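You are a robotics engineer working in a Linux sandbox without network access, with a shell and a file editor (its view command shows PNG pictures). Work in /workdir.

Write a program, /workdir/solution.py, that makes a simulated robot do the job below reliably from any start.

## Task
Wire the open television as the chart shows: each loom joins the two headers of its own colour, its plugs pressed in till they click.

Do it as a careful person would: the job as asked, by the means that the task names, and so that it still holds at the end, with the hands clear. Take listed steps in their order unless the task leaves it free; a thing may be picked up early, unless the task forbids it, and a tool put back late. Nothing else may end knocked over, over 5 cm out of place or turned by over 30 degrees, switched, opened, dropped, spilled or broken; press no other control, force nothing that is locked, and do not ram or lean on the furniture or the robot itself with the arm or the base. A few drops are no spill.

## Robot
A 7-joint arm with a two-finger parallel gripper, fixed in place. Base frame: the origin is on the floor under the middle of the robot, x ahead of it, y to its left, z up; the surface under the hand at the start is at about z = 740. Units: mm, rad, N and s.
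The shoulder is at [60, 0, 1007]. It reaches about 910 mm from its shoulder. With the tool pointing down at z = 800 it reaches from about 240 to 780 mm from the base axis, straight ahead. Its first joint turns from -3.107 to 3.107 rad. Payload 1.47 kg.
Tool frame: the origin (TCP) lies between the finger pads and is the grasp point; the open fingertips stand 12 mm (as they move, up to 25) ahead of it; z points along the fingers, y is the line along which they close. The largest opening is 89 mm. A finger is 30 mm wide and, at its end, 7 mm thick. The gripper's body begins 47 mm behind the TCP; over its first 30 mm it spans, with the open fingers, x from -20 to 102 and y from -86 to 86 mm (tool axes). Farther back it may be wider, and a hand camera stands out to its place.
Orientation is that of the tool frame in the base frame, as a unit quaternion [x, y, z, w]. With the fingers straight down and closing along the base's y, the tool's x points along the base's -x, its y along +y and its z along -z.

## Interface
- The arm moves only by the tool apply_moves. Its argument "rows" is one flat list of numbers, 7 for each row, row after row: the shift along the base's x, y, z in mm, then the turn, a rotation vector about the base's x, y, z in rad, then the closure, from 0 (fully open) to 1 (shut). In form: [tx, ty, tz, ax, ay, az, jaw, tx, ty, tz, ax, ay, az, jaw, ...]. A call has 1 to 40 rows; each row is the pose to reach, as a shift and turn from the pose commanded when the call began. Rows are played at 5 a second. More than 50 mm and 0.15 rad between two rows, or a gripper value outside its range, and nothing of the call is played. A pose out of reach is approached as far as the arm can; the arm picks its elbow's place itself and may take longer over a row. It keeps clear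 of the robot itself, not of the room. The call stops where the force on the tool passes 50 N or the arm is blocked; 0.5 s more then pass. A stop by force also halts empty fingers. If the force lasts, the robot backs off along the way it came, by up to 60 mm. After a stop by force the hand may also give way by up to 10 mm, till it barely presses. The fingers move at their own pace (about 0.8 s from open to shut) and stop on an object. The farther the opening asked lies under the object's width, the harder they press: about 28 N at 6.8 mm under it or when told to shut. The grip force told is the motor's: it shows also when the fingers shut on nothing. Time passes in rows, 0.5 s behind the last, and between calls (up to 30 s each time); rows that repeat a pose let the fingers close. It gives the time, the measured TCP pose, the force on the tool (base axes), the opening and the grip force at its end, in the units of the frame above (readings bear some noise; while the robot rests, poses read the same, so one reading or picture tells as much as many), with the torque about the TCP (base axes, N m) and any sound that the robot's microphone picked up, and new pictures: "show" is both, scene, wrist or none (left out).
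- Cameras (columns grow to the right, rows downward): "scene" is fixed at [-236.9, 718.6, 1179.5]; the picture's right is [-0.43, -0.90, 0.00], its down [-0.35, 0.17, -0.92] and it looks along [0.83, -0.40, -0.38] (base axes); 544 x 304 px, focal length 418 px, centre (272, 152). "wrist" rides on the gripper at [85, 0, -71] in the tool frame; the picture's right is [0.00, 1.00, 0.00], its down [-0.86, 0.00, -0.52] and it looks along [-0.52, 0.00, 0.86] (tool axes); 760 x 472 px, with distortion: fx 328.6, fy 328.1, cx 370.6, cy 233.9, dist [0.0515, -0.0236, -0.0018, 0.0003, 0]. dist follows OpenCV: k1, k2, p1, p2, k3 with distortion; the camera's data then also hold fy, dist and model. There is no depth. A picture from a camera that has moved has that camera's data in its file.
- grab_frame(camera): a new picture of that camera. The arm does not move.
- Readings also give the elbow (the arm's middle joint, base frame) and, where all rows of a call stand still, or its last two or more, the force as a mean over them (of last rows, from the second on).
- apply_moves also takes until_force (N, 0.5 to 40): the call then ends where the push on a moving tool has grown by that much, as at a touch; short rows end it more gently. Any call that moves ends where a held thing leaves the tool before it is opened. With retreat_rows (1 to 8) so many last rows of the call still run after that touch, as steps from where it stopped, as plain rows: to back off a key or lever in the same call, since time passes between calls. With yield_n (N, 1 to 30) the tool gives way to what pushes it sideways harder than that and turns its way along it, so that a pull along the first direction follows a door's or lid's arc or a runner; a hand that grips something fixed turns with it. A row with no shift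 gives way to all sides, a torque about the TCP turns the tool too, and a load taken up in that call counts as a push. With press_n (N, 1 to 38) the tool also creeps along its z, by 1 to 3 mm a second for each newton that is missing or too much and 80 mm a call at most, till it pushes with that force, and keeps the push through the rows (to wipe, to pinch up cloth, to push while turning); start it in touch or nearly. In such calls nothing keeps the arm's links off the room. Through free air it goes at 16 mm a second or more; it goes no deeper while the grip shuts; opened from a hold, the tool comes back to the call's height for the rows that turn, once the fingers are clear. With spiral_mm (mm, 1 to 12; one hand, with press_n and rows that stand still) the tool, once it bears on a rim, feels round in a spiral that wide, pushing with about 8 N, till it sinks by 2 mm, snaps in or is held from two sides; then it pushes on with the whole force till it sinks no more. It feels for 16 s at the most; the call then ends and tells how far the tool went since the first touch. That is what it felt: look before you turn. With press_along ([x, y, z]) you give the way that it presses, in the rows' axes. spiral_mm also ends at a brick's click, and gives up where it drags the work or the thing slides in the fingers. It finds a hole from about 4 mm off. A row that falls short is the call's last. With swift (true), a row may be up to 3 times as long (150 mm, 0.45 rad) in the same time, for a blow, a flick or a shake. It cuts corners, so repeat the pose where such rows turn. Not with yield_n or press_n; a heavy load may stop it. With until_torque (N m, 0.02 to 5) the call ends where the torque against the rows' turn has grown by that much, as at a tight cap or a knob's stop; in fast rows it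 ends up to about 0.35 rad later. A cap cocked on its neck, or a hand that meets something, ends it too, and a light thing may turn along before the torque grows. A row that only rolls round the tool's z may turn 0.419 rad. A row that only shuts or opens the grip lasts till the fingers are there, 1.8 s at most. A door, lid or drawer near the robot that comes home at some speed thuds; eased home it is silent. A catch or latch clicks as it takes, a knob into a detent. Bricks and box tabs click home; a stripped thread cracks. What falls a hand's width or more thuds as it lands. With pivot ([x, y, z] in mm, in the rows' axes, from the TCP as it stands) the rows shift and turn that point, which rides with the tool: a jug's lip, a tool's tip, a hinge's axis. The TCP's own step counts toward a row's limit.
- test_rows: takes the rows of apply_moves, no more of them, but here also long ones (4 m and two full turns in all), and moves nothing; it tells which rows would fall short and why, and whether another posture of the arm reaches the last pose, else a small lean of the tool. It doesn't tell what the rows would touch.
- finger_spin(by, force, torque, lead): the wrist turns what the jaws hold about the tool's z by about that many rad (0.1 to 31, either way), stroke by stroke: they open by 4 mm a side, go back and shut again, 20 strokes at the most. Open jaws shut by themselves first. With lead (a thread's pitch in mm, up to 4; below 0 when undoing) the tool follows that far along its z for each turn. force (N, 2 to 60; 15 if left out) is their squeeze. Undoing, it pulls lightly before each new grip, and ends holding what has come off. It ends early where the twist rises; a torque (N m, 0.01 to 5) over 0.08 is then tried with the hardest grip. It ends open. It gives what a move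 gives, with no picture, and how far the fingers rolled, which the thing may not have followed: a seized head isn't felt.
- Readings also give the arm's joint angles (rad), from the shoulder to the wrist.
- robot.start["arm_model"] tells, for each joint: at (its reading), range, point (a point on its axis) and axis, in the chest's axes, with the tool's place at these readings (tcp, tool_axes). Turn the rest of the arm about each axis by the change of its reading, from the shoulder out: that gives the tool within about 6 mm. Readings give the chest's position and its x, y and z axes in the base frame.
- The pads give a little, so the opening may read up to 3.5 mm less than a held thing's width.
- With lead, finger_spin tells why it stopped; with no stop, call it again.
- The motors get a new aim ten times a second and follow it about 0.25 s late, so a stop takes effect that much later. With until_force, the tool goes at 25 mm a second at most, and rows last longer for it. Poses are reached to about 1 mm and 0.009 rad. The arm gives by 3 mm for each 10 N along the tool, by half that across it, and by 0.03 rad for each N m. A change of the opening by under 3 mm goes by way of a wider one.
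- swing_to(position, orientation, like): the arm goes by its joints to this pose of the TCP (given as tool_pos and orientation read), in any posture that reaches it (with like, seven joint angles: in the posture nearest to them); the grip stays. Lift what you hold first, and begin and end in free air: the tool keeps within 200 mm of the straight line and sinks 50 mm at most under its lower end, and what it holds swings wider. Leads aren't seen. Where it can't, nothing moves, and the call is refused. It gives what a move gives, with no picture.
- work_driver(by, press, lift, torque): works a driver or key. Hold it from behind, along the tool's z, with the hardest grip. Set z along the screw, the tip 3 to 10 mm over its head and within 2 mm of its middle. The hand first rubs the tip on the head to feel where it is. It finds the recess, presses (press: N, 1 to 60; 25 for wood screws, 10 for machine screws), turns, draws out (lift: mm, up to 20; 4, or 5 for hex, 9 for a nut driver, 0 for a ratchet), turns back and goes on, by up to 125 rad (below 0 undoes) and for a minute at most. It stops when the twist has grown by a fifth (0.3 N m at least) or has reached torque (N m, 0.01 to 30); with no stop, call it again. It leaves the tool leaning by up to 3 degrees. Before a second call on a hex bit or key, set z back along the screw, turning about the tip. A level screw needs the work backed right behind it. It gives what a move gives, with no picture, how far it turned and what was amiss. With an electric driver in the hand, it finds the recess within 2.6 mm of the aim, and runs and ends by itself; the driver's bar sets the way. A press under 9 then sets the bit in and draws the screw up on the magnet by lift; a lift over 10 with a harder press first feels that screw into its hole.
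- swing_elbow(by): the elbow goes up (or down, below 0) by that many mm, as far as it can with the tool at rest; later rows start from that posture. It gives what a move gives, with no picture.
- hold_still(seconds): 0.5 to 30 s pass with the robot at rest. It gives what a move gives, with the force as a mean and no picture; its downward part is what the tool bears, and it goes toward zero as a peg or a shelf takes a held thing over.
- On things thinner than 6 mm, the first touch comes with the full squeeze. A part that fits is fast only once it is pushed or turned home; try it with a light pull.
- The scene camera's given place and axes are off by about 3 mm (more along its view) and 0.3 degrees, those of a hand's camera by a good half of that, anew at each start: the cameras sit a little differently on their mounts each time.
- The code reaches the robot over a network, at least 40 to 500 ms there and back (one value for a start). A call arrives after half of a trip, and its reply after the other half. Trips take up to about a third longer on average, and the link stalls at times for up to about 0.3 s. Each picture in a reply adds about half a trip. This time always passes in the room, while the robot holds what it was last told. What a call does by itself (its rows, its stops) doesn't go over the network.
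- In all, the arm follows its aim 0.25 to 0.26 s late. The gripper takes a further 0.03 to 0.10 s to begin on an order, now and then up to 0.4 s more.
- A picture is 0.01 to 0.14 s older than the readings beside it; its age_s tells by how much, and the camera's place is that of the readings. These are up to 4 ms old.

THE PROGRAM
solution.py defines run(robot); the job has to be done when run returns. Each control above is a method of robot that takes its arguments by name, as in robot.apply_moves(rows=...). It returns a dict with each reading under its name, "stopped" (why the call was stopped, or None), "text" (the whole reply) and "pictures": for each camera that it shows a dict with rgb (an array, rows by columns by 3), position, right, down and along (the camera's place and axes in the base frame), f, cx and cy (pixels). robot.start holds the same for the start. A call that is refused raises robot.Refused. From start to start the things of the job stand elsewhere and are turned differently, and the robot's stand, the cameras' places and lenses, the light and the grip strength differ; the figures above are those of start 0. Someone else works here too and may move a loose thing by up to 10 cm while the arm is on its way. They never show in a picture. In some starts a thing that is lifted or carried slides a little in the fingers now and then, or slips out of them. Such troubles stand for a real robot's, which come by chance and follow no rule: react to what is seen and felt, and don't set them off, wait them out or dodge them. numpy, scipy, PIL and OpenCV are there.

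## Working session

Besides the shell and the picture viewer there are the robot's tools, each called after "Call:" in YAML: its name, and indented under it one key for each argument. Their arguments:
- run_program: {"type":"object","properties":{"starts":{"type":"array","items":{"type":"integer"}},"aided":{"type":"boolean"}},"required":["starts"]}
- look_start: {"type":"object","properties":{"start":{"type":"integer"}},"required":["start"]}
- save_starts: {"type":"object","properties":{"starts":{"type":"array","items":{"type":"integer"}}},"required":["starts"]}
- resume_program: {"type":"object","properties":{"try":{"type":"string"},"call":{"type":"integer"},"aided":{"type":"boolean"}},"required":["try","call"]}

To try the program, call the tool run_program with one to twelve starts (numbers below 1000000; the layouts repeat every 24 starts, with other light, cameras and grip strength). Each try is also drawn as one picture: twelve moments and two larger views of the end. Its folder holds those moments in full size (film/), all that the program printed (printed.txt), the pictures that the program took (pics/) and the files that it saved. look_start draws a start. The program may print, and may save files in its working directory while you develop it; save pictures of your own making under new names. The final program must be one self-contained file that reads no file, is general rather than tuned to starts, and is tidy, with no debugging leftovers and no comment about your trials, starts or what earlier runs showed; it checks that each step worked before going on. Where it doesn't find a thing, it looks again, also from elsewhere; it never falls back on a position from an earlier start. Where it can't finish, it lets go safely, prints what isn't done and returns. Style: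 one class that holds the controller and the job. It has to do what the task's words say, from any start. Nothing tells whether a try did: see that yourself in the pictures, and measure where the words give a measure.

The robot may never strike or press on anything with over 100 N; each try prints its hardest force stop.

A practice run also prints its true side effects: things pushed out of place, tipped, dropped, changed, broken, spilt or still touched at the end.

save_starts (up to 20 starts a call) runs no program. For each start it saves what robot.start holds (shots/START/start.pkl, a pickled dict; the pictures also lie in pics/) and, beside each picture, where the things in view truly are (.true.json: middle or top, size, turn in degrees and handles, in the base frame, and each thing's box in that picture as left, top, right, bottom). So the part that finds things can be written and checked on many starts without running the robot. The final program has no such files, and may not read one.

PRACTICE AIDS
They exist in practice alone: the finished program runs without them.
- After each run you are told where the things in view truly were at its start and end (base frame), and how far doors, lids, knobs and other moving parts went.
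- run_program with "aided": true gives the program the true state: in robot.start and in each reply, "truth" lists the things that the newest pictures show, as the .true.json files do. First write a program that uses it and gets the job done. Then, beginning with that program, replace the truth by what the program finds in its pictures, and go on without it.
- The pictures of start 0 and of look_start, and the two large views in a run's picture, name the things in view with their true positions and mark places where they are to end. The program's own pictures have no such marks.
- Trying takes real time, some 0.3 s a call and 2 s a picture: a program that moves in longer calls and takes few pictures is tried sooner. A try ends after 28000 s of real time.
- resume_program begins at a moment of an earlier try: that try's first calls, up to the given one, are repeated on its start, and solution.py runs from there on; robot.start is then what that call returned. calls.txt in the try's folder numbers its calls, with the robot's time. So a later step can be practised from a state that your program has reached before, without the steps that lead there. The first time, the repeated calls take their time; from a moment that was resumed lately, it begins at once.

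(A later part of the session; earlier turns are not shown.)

Call:
run_program:
  starts: [0,2,4,5,8,14,17,20]
  aided: true

```text
start 0: the program ran to its end; ended at 38 s after 11 calls; force stops 0; side effects: none; picture: runs/013_start0/film.png
truly, at the start (base frame, mm): white loom middle [447.0, 655.0, 753.0]; white loom plug middle [368.0, 650.0, 757.0], turned -44.0 degrees; white loom plug middle [482.0, 684.0, 750.0], turned -143.0 degrees; red loom middle [689.0, 68.0, 752.0]; red loom plug middle [727.0, 80.0, 759.0], turned -177.0 degrees; red loom plug middle [633.0, 35.0, 751.0], turned 44.0 degrees; blue loom middle [338.0, 536.0, 756.0]; blue loom plug middle [375.0, 476.0, 757.0], turned 101.0 degrees; blue loom plug middle [370.0, 584.0, 757.0], turned 51.0 degrees; green loom middle [606.0, 55.0, 752.0]; green loom plug middle [524.0, 99.0, 750.0], turned 152.0 degrees; green loom plug middle [681.0, 8.0, 757.0], turned -39.0 degrees; yellow loom middle [301.0, 514.0, 758.0]; yellow loom plug middle [317.0, 507.0, 757.0], turned 174.0 degrees; yellow loom plug middle [350.0, 577.0, 757.0], turned 142.0 degrees; orange loom middle [746.0, 27.0, 756.0]
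truly, at the end (base frame, mm): white loom middle [447.0, 655.0, 753.0]; white loom plug middle [368.0, 650.0, 757.0], turned -44.0 degrees; white loom plug middle [482.0, 684.0, 750.0], turned -143.0 degrees; red loom middle [689.0, 68.0, 752.0]; red loom plug middle [727.0, 80.0, 759.0], turned -177.0 degrees; red loom plug middle [633.0, 35.0, 751.0], turned 44.0 degrees; blue loom middle [338.0, 536.0, 756.0]; blue loom plug middle [375.0, 476.0, 757.0], turned 101.0 degrees; blue loom plug middle [370.0, 584.0, 757.0], turned 51.0 degrees; green loom middle [606.0, 55.0, 752.0]; green loom plug middle [524.0, 99.0, 750.0], turned 152.0 degrees; green loom plug middle [681.0, 8.0, 757.0], turned -39.0 degrees; yellow loom middle [301.0, 514.0, 758.0]; yellow loom plug middle [317.0, 507.0, 757.0], turned 174.0 degrees; yellow loom plug middle [350.0, 577.0, 757.0], turned 142.0 degrees; orange loom middle [746.0, 27.0, 756.0]
[614.09 293.4  739.62] -45.12 [ 83.17  -0.33 -68.26] 4
real 38 s, in calls 31 s, cpu 7

start 2: the program ran to its end; ended at 37 s after 12 calls; force stops 0; side effects: none; picture: runs/013_start2/film.png
truly, at the start (base frame, mm): white loom middle [320.0, 468.0, 760.0]; white loom plug middle [318.0, 390.0, 757.0], turned 92.0 degrees; white loom plug middle [322.0, 546.0, 757.0], turned -87.0 degrees; red loom middle [667.0, 65.0, 765.0]; red loom plug middle [667.0, 33.0, 757.0], turned 66.0 degrees; red loom plug middle [699.0, 100.0, 757.0], turned 129.0 degrees; blue loom middle [284.0, 522.0, 756.0]; blue loom plug middle [267.0, 441.0, 757.0], turned 52.0 degrees; blue loom plug middle [273.0, 596.0, 757.0], turned -101.0 degrees; green loom middle [802.0, 36.0, 753.0]; green loom plug middle [811.0, 51.0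, 757.0], turned 134.0 degrees; green loom plug middle [845.0, -4.0, 757.0], turned 135.0 degrees; yellow loom middle [251.0, 527.0, 754.0]; orange loom middle [798.0, -16.0, 753.0]; orange loom plug middle [742.0, -91.0, 757.0], turned -125.0 degrees; orange loom plug middle [793.0, 70.0, 757.0], turned 64.0 degrees
truly, at the end (base frame, mm): white loom middle [320.0, 468.0, 760.0]; white loom plug middle [318.0, 390.0, 757.0], turned 92.0 degrees; white loom plug middle [322.0, 546.0, 757.0], turned -87.0 degrees; red loom middle [667.0, 65.0, 765.0]; red loom plug middle [667.0, 33.0, 757.0], turned 66.0 degrees; red loom plug middle [699.0, 100.0, 757.0], turned 129.0 degrees; blue loom middle [284.0, 522.0, 756.0]; blue loom plug middle [267.0, 441.0, 757.0], turned 52.0 degrees; blue loom plug middle [273.0, 596.0, 757.0], turned -101.0 degrees; green loom middle [802.0, 36.0, 753.0]; green loom plug middle [811.0, 51.0, 757.0], turned 134.0 degrees; green loom plug middle [845.0, -4.0, 757.0], turned 135.0 degrees; yellow loom middle [251.0, 527.0, 754.0]; yellow loom plug middle [306.0, 549.0, 757.0], turned 139.0 degrees; orange loom middle [798.0, -16.0, 753.0]; orange loom plug middle [742.0, -91.0, 757.0], turned -125.0 degrees
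[507.98 259.09 739.54] -45.38 [ 83.69  -1.03 -68.76] 4
real 37 s, in calls 31 s, cpu 7

start 4: the program ran to its end; ended at 38 s after 11 calls; force stops 0; side effects: none; picture: runs/013_start4/film.png
truly, at the start (base frame, mm): white loom middle [379.0, 578.0, 756.0]; white loom plug middle [323.0, 541.0, 757.0], turned -43.0 degrees; white loom plug middle [347.0, 600.0, 757.0], turned -78.0 degrees; red loom middle [708.0, 148.0, 755.0]; red loom plug middle [693.0, 86.0, 757.0], turned 53.0 degrees; red loom plug middle [734.0, 206.0, 757.0], turned -127.0 degrees; blue loom middle [432.0, 572.0, 761.0]; blue loom plug middle [335.0, 578.0, 757.0], turned -123.0 degrees; blue loom plug middle [507.0, 602.0, 757.0], turned -158.0 degrees; green loom middle [752.0, 133.0, 753.0]; green loom plug middle [724.0, 19.0, 757.0], turned -59.0 degrees; green loom plug middle [772.0, 218.0, 757.0], turned 39.0 degrees; yellow loom middle [236.0, 611.0, 754.0]; yellow loom plug middle [275.0, 582.0, 757.0], turned 153.0 degrees; yellow loom plug middle [281.0, 659.0, 757.0], turned 93.0 degrees; orange loom middle [622.0, 74.0, 753.0]
truly, at the end (base frame, mm): white loom middle [379.0, 578.0, 756.0]; white loom plug middle [323.0, 541.0, 757.0], turned -43.0 degrees; white loom plug middle [347.0, 600.0, 757.0], turned -78.0 degrees; red loom middle [708.0, 148.0, 755.0]; red loom plug middle [693.0, 86.0, 757.0], turned 53.0 degrees; red loom plug middle [734.0, 206.0, 757.0], turned -127.0 degrees; blue loom middle [432.0, 572.0, 761.0]; blue loom plug middle [335.0, 578.0, 757.0], turned -123.0 degrees; blue loom plug middle [507.0, 602.0, 757.0], turned -158.0 degrees; green loom middle [752.0, 133.0, 753.0]; green loom plug middle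 [724.0, 19.0, 757.0], turned -59.0 degrees; green loom plug middle [772.0, 218.0, 757.0], turned 39.0 degrees; yellow loom middle [236.0, 611.0, 754.0]; yellow loom plug middle [275.0, 582.0, 757.0], turned 153.0 degrees; yellow loom plug middle [281.0, 659.0, 757.0], turned 93.0 degrees; orange loom middle [622.0, 74.0, 753.0]
[525.22 372.08 739.82] -45.04 [ 85.83  -0.96 -70.82] 4
real 41 s, in calls 32 s, cpu 6

start 5: the program ran to its end; ended at 35 s after 13 calls; force stops 0; side effects: none; picture: runs/013_start5/film.png
truly, at the start (base frame, mm): white loom middle [428.0, 253.0, 760.0]; white loom plug middle [410.0, 304.0, 757.0], turned 131.0 degrees; white loom plug middle [459.0, 276.0, 757.0], turned -140.0 degrees; red loom middle [430.0, -224.0, 753.0]; red loom plug middle [351.0, -278.0, 757.0], turned -90.0 degrees; red loom plug middle [473.0, -170.0, 757.0], turned 34.0 degrees; blue loom middle [430.0, 372.0, 754.0]; blue loom plug middle [400.0, 321.0, 757.0], turned 55.0 degrees; blue loom plug middle [428.0, 427.0, 757.0], turned -113.0 degrees; green loom middle [289.0, -186.0, 755.0]; green loom plug middle [321.0, -238.0, 757.0], turned -7.0 degrees; yellow loom middle [556.0, 311.0, 756.0]; yellow loom plug middle [451.0, 318.0, 757.0], turned -91.0 degrees; yellow loom plug middle [636.0, 288.0, 750.0], turned -38.0 degrees; orange loom middle [561.0, -453.0, 752.0]; orange loom plug middle [533.0, -389.0, 758.0], turned 178.0 degrees
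truly, at the end (base frame, mm): white loom middle [428.0, 253.0, 760.0]; white loom plug middle [410.0, 304.0, 757.0], turned 131.0 degrees; white loom plug middle [459.0, 276.0, 757.0], turned -140.0 degrees; red loom middle [430.0, -224.0, 753.0]; red loom plug middle [351.0, -278.0, 757.0], turned -90.0 degrees; red loom plug middle [473.0, -170.0, 757.0], turned 34.0 degrees; blue loom middle [430.0, 372.0, 754.0]; blue loom plug middle [400.0, 321.0, 757.0], turned 55.0 degrees; blue loom plug middle [428.0, 427.0, 757.0], turned -113.0 degrees; green loom middle [289.0, -186.0, 755.0]; green loom plug middle [321.0, -238.0, 757.0], turned -7.0 degrees; green loom plug middle [276.0, -251.0, 757.0], turned 18.0 degrees; yellow loom middle [556.0, 311.0, 756.0]; yellow loom plug middle [451.0, 318.0, 757.0], turned -91.0 degrees; yellow loom plug middle [636.0, 288.0, 750.0], turned -38.0 degrees; orange loom middle [561.0, -453.0, 752.0]
[411.69  50.02 739.41] -88.03 [ 84.34  -0.38 -69.97] 4
real 36 s, in calls 29 s, cpu 7

start 8: the program ran to its end; ended at 41 s after 12 calls; force stops 0; side effects: none; picture: runs/013_start8/film.png
truly, at the start (base frame, mm): white loom middle [388.0, 446.0, 754.0]; white loom plug middle [358.0, 435.0, 757.0], turned 145.0 degrees; white loom plug middle [382.0, 494.0, 757.0], turned -65.0 degrees; red loom middle [711.0, 37.0, 754.0]; red loom plug middle [770.0, 99.0, 757.0], turned 95.0 degrees; blue loom middle [305.0, 466.0, 755.0]; blue loom plug middle [339.0, 440.0, 757.0], turned 113.0 degrees; blue loom plug middle [363.0, 499.0, 757.0], turned 94.0 degrees; green loom middle [817.0, 16.0, 753.0]; green loom plug middle [807.0, 112.0, 757.0], turned -130.0 degrees; yellow loom middle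 [331.0, 643.0, 755.0]; yellow loom plug middle [350.0, 704.0, 750.0], turned 140.0 degrees; yellow loom plug middle [393.0, 643.0, 757.0], turned 114.0 degrees; orange loom middle [838.0, -29.0, 753.0]; orange loom plug middle [782.0, -46.0, 757.0], turned -159.0 degrees; orange loom plug middle [863.0, 69.0, 757.0], turned -159.0 degrees
truly, at the end (base frame, mm): white loom middle [388.0, 446.0, 754.0]; white loom plug middle [358.0, 435.0, 757.0], turned 145.0 degrees; white loom plug middle [382.0, 494.0, 757.0], turned -65.0 degrees; red loom middle [711.0, 37.0, 754.0]; red loom plug middle [728.0, -20.0, 757.0], turned 122.0 degrees; red loom plug middle [770.0, 99.0, 757.0], turned 95.0 degrees; blue loom middle [305.0, 466.0, 755.0]; blue loom plug middle [339.0, 440.0, 757.0], turned 113.0 degrees; blue loom plug middle [363.0, 499.0, 757.0], turned 94.0 degrees; green loom middle [817.0, 16.0, 753.0]; green loom plug middle [760.0, -87.0, 757.0], turned -14.0 degrees; green loom plug middle [807.0, 112.0, 757.0], turned -130.0 degrees; yellow loom middle [331.0, 643.0, 755.0]; orange loom middle [838.0, -29.0, 753.0]; orange loom plug middle [782.0, -46.0, 757.0], turned -159.0 degrees; orange loom plug middle [863.0, 69.0, 757.0], turned -159.0 degrees
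[560.61 265.92 739.77] -45.11 [ 85.8    1.27 -70.92] 4
real 44 s, in calls 35 s, cpu 6

start 14: the program ran to its end; ended at 30 s after 10 calls; force stops 0; side effects: none; picture: runs/013_start14/film.png
truly, at the start (base frame, mm): white loom middle [212.0, 744.0, 754.0]; white loom plug middle [151.0, 787.0, 750.0], turned -120.0 degrees; white loom plug middle [276.0, 775.0, 757.0], turned 132.0 degrees; red loom middle [603.0, 192.0, 753.0]; red loom plug middle [597.0, 175.0, 757.0], turned -137.0 degrees; red loom plug middle [601.0, 199.0, 757.0], turned -81.0 degrees; blue loom middle [214.0, 618.0, 753.0]; blue loom plug middle [197.0, 581.0, 757.0], turned -115.0 degrees; blue loom plug middle [222.0, 640.0, 757.0], turned -118.0 degrees; green loom middle [649.0, 155.0, 753.0]; green loom plug middle [618.0, 54.0, 757.0], turned -40.0 degrees; green loom plug middle [665.0, 254.0, 757.0], turned 177.0 degrees; yellow loom middle [69.0, 615.0, 757.0]; yellow loom plug middle [110.0, 592.0, 757.0], turned -150.0 degrees; yellow loom plug middle [38.0, 704.0, 750.0], turned -151.0 degrees; orange loom middle [592.0, 265.0, 755.0]
truly, at the end (base frame, mm): white loom middle [212.0, 744.0, 754.0]; white loom plug middle [151.0, 787.0, 750.0], turned -120.0 degrees; white loom plug middle [276.0, 775.0, 757.0], turned 132.0 degrees; red loom middle [603.0, 192.0, 753.0]; red loom plug middle [597.0, 175.0, 757.0], turned -137.0 degrees; red loom plug middle [601.0, 199.0, 757.0], turned -81.0 degrees; blue loom middle [214.0, 618.0, 753.0]; blue loom plug middle [197.0, 581.0, 757.0], turned -115.0 degrees; blue loom plug middle [222.0, 640.0, 757.0], turned -118.0 degrees; green loom middle [649.0, 155.0, 753.0]; green loom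 plug middle [618.0, 54.0, 757.0], turned -40.0 degrees; green loom plug middle [665.0, 254.0, 757.0], turned 177.0 degrees; yellow loom middle [69.0, 615.0, 757.0]; yellow loom plug middle [110.0, 592.0, 757.0], turned -150.0 degrees; yellow loom plug middle [38.0, 704.0, 750.0], turned -151.0 degrees; orange loom middle [592.0, 265.0, 755.0]
[418.92 407.09 740.36] -44.59 [ 82.63  -1.39 -68.  ] 4
real 33 s, in calls 27 s, cpu 6

start 17: the program ran to its end; ended at 30 s after 10 calls; force stops 0; side effects: none; picture: runs/013_start17/film.png
truly, at the start (base frame, mm): white loom middle [523.0, 217.0, 755.0]; white loom plug middle [461.0, 204.0, 757.0], turned -126.0 degrees; white loom plug middle [520.0, 229.0, 757.0], turned -9.0 degrees; red loom middle [376.0, -443.0, 758.0]; red loom plug middle [461.0, -506.0, 757.0], turned 33.0 degrees; red loom plug middle [292.0, -381.0, 750.0], turned -150.0 degrees; blue loom middle [480.0, 271.0, 755.0]; blue loom plug middle [450.0, 221.0, 757.0], turned 37.0 degrees; blue loom plug middle [509.0, 247.0, 757.0], turned -50.0 degrees; green loom middle [496.0, -258.0, 762.0]; green loom plug middle [467.0, -335.0, 757.0], turned -21.0 degrees; green loom plug middle [501.0, -289.0, 757.0], turned -57.0 degrees; yellow loom middle [682.0, 232.0, 746.0]; yellow loom plug middle [692.0, 199.0, 751.0], turned 149.0 degrees; yellow loom plug middle [692.0, 255.0, 751.0], turned -96.0 degrees; orange loom middle [483.0, -431.0, 765.0]
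truly, at the end (base frame, mm): white loom middle [523.0, 217.0, 755.0]; white loom plug middle [461.0, 204.0, 757.0], turned -126.0 degrees; white loom plug middle [520.0, 229.0, 757.0], turned -9.0 degrees; red loom middle [376.0, -443.0, 758.0]; red loom plug middle [461.0, -506.0, 757.0], turned 33.0 degrees; red loom plug middle [292.0, -381.0, 750.0], turned -150.0 degrees; blue loom middle [480.0, 271.0, 755.0]; blue loom plug middle [450.0, 221.0, 757.0], turned 37.0 degrees; blue loom plug middle [509.0, 247.0, 757.0], turned -50.0 degrees; green loom middle [496.0, -258.0, 762.0]; green loom plug middle [467.0, -335.0, 757.0], turned -21.0 degrees; green loom plug middle [501.0, -289.0, 757.0], turned -57.0 degrees; yellow loom middle [682.0, 232.0, 746.0]; yellow loom plug middle [692.0, 199.0, 751.0], turned 149.0 degrees; yellow loom plug middle [692.0, 255.0, 751.0], turned -96.0 degrees; orange loom middle [483.0, -431.0, 765.0]
[484.73 -58.11 739.75] -90.16 [ 83.92   0.16 -70.02] 4
real 37 s, in calls 29 s, cpu 6

start 20: the program ran to its end; ended at 33 s after 10 calls; force stops 0; side effects: none; picture: runs/013_start20/film.png
truly, at the start (base frame, mm): white loom middle [395.0, 218.0, 755.0]; white loom plug middle [362.0, 160.0, 757.0], turned 89.0 degrees; white loom plug middle [428.0, 301.0, 757.0], turned 111.0 degrees; red loom middle [448.0, -358.0, 755.0]; blue loom middle [448.0, 198.0, 755.0]; blue loom plug middle [451.0, 171.0, 757.0], turned 126.0 degrees; blue loom plug middle [509.0, 196.0, 757.0], turned 26.0 degrees; green loom middle [465.0, -454.0, 754.0]; green loom plug middle [376.0, -498.0, 757.0], turned -123.0 degrees; yellow loom middle [412.0, 154.0, 785.0]; yellow loom plug middle [356.0,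 106.0, 757.0], turned -66.0 degrees; yellow loom plug middle [480.0, 175.0, 758.0], turned 116.0 degrees; orange loom middle [469.0, -466.0, 752.0]; orange loom plug middle [421.0, -486.0, 757.0], turned 34.0 degrees; orange loom plug middle [560.0, -461.0, 757.0], turned -24.0 degrees
truly, at the end (base frame, mm): white loom middle [395.0, 218.0, 755.0]; white loom plug middle [362.0, 160.0, 757.0], turned 89.0 degrees; white loom plug middle [428.0, 301.0, 757.0], turned 111.0 degrees; red loom middle [448.0, -358.0, 755.0]; red loom plug middle [401.0, -429.0, 757.0], turned -19.0 degrees; red loom plug middle [515.0, -374.0, 757.0], turned 31.0 degrees; blue loom middle [448.0, 198.0, 755.0]; blue loom plug middle [451.0, 171.0, 757.0], turned 126.0 degrees; blue loom plug middle [509.0, 196.0, 757.0], turned 26.0 degrees; green loom middle [465.0, -454.0, 754.0]; green loom plug middle [376.0, -498.0, 757.0], turned -123.0 degrees; green loom plug middle [550.0, -391.0, 757.0], turned 84.0 degrees; yellow loom middle [412.0, 154.0, 785.0]; yellow loom plug middle [356.0, 106.0, 757.0], turned -66.0 degrees; orange loom middle [469.0, -466.0, 752.0]; orange loom plug middle [421.0, -486.0, 757.0], turned 34.0 degrees
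[ 484.67 -108.    739.23] -90.05 [ 83.17   1.69 -66.93] 4
real 38 s, in calls 30 s, cpu 6
```

```bash
cd /workdir; stat -c '%n %w %y' runs/013_start*/log.pkl | cut -c1-47,75-83
```

```text
runs/013_start0/log.pkl 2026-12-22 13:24:41.67225:20.136
runs/013_start14/log.pkl 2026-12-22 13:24:37.59:25:10.56
runs/013_start17/log.pkl 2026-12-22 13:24:18.06:24:55.40
runs/013_start2/log.pkl 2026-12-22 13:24:39.00425:16.452
runs/013_start20/log.pkl 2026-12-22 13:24:16.28:24:54.42
runs/013_start4/log.pkl 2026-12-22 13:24:17.08824:58.200
runs/013_start5/log.pkl 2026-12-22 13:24:41.44425:17.324
runs/013_start8/log.pkl 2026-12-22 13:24:15.66824:59.348
```

```bash
cd /workdir && ls && cat src/10_head.py src/20_geom.py src/25_hand.py
```

```text
ba.py
ba0.pkl
core.py
dev.py
dv.py
ed.py
lib0.py
mont.py
pics
runs
shots
solution.py
src
start0
t1.py
v
vt.py
"""Wire the open television: plug each loom into the two headers of its own colour.

Lengths are in mm, angles in rad and poses are 4 x 4 matrices. Once the television is found, all is
told in the bench frame: its origin is on the table under the middle of the set, x runs along the
set's long side, y points to the chart and z up. In a plug's frame x runs along its width, the lead
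leaves along y and the nose points along -z.
"""
import itertools
from types import SimpleNamespace

import cv2
import numpy as np
from scipy import ndimage
from scipy.optimize import least_squares
from scipy.spatial import cKDTree
from scipy.spatial.transform import Rotation

# The parts.
WIDTH = {"yellow": 14, "blue": 24, "white": 24, "orange": 18, "green": 14, "red": 14}
HEADERS = {
    "yellow": ((136.5, -11.3), (79.5, -93.5)),
    "blue": ((-10.0, 91.5), (53.5, 37.6)),
    "white": ((-50.3, -21.0), (42.0, -11.4)),
    "orange": ((131.2, 40.1), (1.5, -91.0)),
    "green": ((71.7, -51.3), (-76.4, -90.9)),
    "red": ((-138.2, 92.0), (-50.3, 34.9)),
}
TABLE_Z, MAT_Z, BOARD_Z, RIM_Z, SEAT_Z = 740.0, 7.0, 24.0, 33.5, 37.0
GREEN_BOARDS = ((16, 157, -65, 54), (-167, -100, 72, 101), (-51, 75, 72, 101), (-39, 34, -102, -79))
POWER_BOARD = (-164, -33, -54, 57)
FIXED_PARTS = ((-450, 450, -160, 160, 7), (-190, 190, -118, 118, 40))
CHART_FOOT, CHART_SLOPE, WALL_Y = 155.0, 3.0, 275.0
RELIEF_HALF = (700, 400)

# The robot.
SHOULDER = np.array([60.0, 0.0, 1007.0])
UPPER_ARM, FOREARM, WRIST_OFFSET, HAND_LENGTH = 297.7, 351.2, 76.0, 247.0
REACH = 643.0
TIP = 25.0
FULL_OPENING = 89.0
DOWN = np.diag([1.0, -1.0, -1.0])
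UP = np.array([0.0, 0.0, 1.0])


# ---------------------------------------------------------------------------------------- geometry

def unit(v):
    return v / np.maximum(np.linalg.norm(v, axis=-1, keepdims=True), 1e-9)


def dot(a, b):
    return (a * b).sum(-1)


def wrap(angle):
    return (angle + np.pi) % (2 * np.pi) - np.pi


def ramp(x, zero, one):
    return np.clip((x - zero) / (one - zero), 0, 1)


def grid(*axes):
    """All combinations of the values given, one in each row."""
    return np.stack(np.meshgrid(*axes, indexing="ij"), -1).reshape(-1, len(axes)).astype(float)


def rot(vector):
    vector = np.asarray(vector, float)
    return Rotation.from_rotvec(vector.reshape(-1, 3)).as_matrix().reshape(vector.shape + (3,))


def about(axis, angle):
    return rot(np.multiply.outer(angle, np.eye(3)["xyz".index(axis)]))


def rotvec(matrix):
    return Rotation.from_matrix(matrix).as_rotvec()


def pose(turn=None, place=(0, 0, 0)):
    turn = np.eye(3) if turn is None else turn
    place = np.asarray(place, float)
    out = np.zeros(np.broadcast_shapes(turn.shape[:-2], place.shape[:-1]) + (4, 4))
    out[..., :3, :3], out[..., :3, 3], out[..., 3, 3] = turn, place, 1
    return out


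def inverse(frame):
    return np.linalg.inv(frame)


def carry(frame, points):
    """Points given in a frame (or in each of many), told in the frame's parent."""
    points = np.asarray(points, float)
    place = frame[..., None, :3, 3] if points.ndim > 1 else frame[..., :3, 3]
    return points @ np.swapaxes(frame[..., :3, :3], -1, -2) + place


def shifted(frame, shift):
    return pose(place=shift) @ frame


def lean_and_heading(tool):
    """A tool's turn as a lean (rotation vector) that follows a turn about the vertical."""
    axis = np.cross(-UP, tool[..., :3, 2])
    lean = unit(axis) * np.arccos(np.clip(-tool[..., 2, 2], -1, 1))[..., None]
    level = rot(-lean) @ tool[..., :3, :3]
    return lean, np.arctan2(level[..., 1, 0], level[..., 0, 0])


def tool_turn(lean, heading):
    return rot(lean) @ about("z", heading) @ DOWN


def inside(points, box, margin=0.0):
    x, y = points[..., 0], points[..., 1]
    return (x > box[0] - margin) & (x < box[1] + margin) & (y > box[2] - margin) & (y < box[3] + margin)


def arm_posture(tool, shoulder):
    """With the elbow up: the distance from the shoulder to the wrist, and the last joint's angle."""
    along = tool[..., :3, 2]
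    flange = tool[..., :3, 3] - HAND_LENGTH * along - shoulder
    forearm = flange
    for _ in range(3):
        offset = unit(forearm - dot(forearm, along)[..., None] * along)
        wrist = flange - WRIST_OFFSET * offset
        span, out = np.linalg.norm(wrist, axis=-1, keepdims=True), unit(wrist)
        run = (span ** 2 + FOREARM ** 2 - UPPER_ARM ** 2) / (2 * span)
        rise = np.sqrt(np.maximum(FOREARM ** 2 - run ** 2, 0))
        forearm = run * out - rise * unit(UP - out[..., 2:] * out)
    across = tool[..., :3, 0]
    return span[..., 0], np.arctan2(dot(np.cross(offset, across), along), dot(offset, across))


def finger_sections(opening):
    """One finger as boxes in the tool frame: half width in x, then the spans in y and in z."""
    tip = np.interp(opening, (24, 40, 60, FULL_OPENING), (TIP, 24.0, 20.7, 12.3))
    pad = opening / 2
    return ((15, pad, pad + 7, tip - 21, tip), (15, pad, pad + 13, tip - 43, tip - 21),
            (19, pad, pad + 18, tip - 60, tip - 43), (19, pad, pad + 36, tip - 75, tip - 60))


def hand_points(opening):
    """Points on the underside of the fingers, the gripper's body and the camera (tool frame)."""
    parts = []
    for index, (half, inner, outer, _, front) in enumerate(finger_sections(opening)):
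        across = np.linspace(-half, half, 3 if index else 11)
        parts += [grid(across, (-outer, outer) if index else (-outer, -inner, inner, outer), (front,))]
    parts += [grid((-20, 20), (-opening / 2 - 45, opening / 2 + 45), (-47,)),
              grid((-42, 42), (-70, 70), (-80, -150)), grid((-60, 60), (-60, 60), (-250,)),
              grid((65, 102), (-25, 25), (-52,)), grid((116,), (-25, 25), (-80, -105))]
    return np.vstack(parts)


def fixed_relief():
    """The heights of the fixed things over the table, in cells of 1 mm."""
    cells = level_patch((0, 0, 0), *RELIEF_HALF, 1)
    relief = np.zeros(cells.shape[:2], np.float32)
    for *box, height in FIXED_PARTS:
        relief = np.maximum(relief, height * inside(cells, box))
    x, y = cells[..., 0], cells[..., 1]
    chart = np.where(abs(x) < 225, np.clip((y - CHART_FOOT) * CHART_SLOPE, 0, 330), 0)
    return np.maximum(relief, np.where(y > WALL_Y, 1000, chart)).astype(np.float32)


def height_at(relief, points):
    cell = np.clip(np.rint(points[..., :2]).astype(int) + RELIEF_HALF, 0, 2 * np.array(RELIEF_HALF))
    return relief[cell[..., 1], cell[..., 0]]


def clearance(relief, tools, points):
    """For each tool pose, how high the lowest of the given tool points stands over the relief."""
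    placed = carry(tools, points)
    return (placed[..., 2] - height_at(relief, placed)).min(-1)
```

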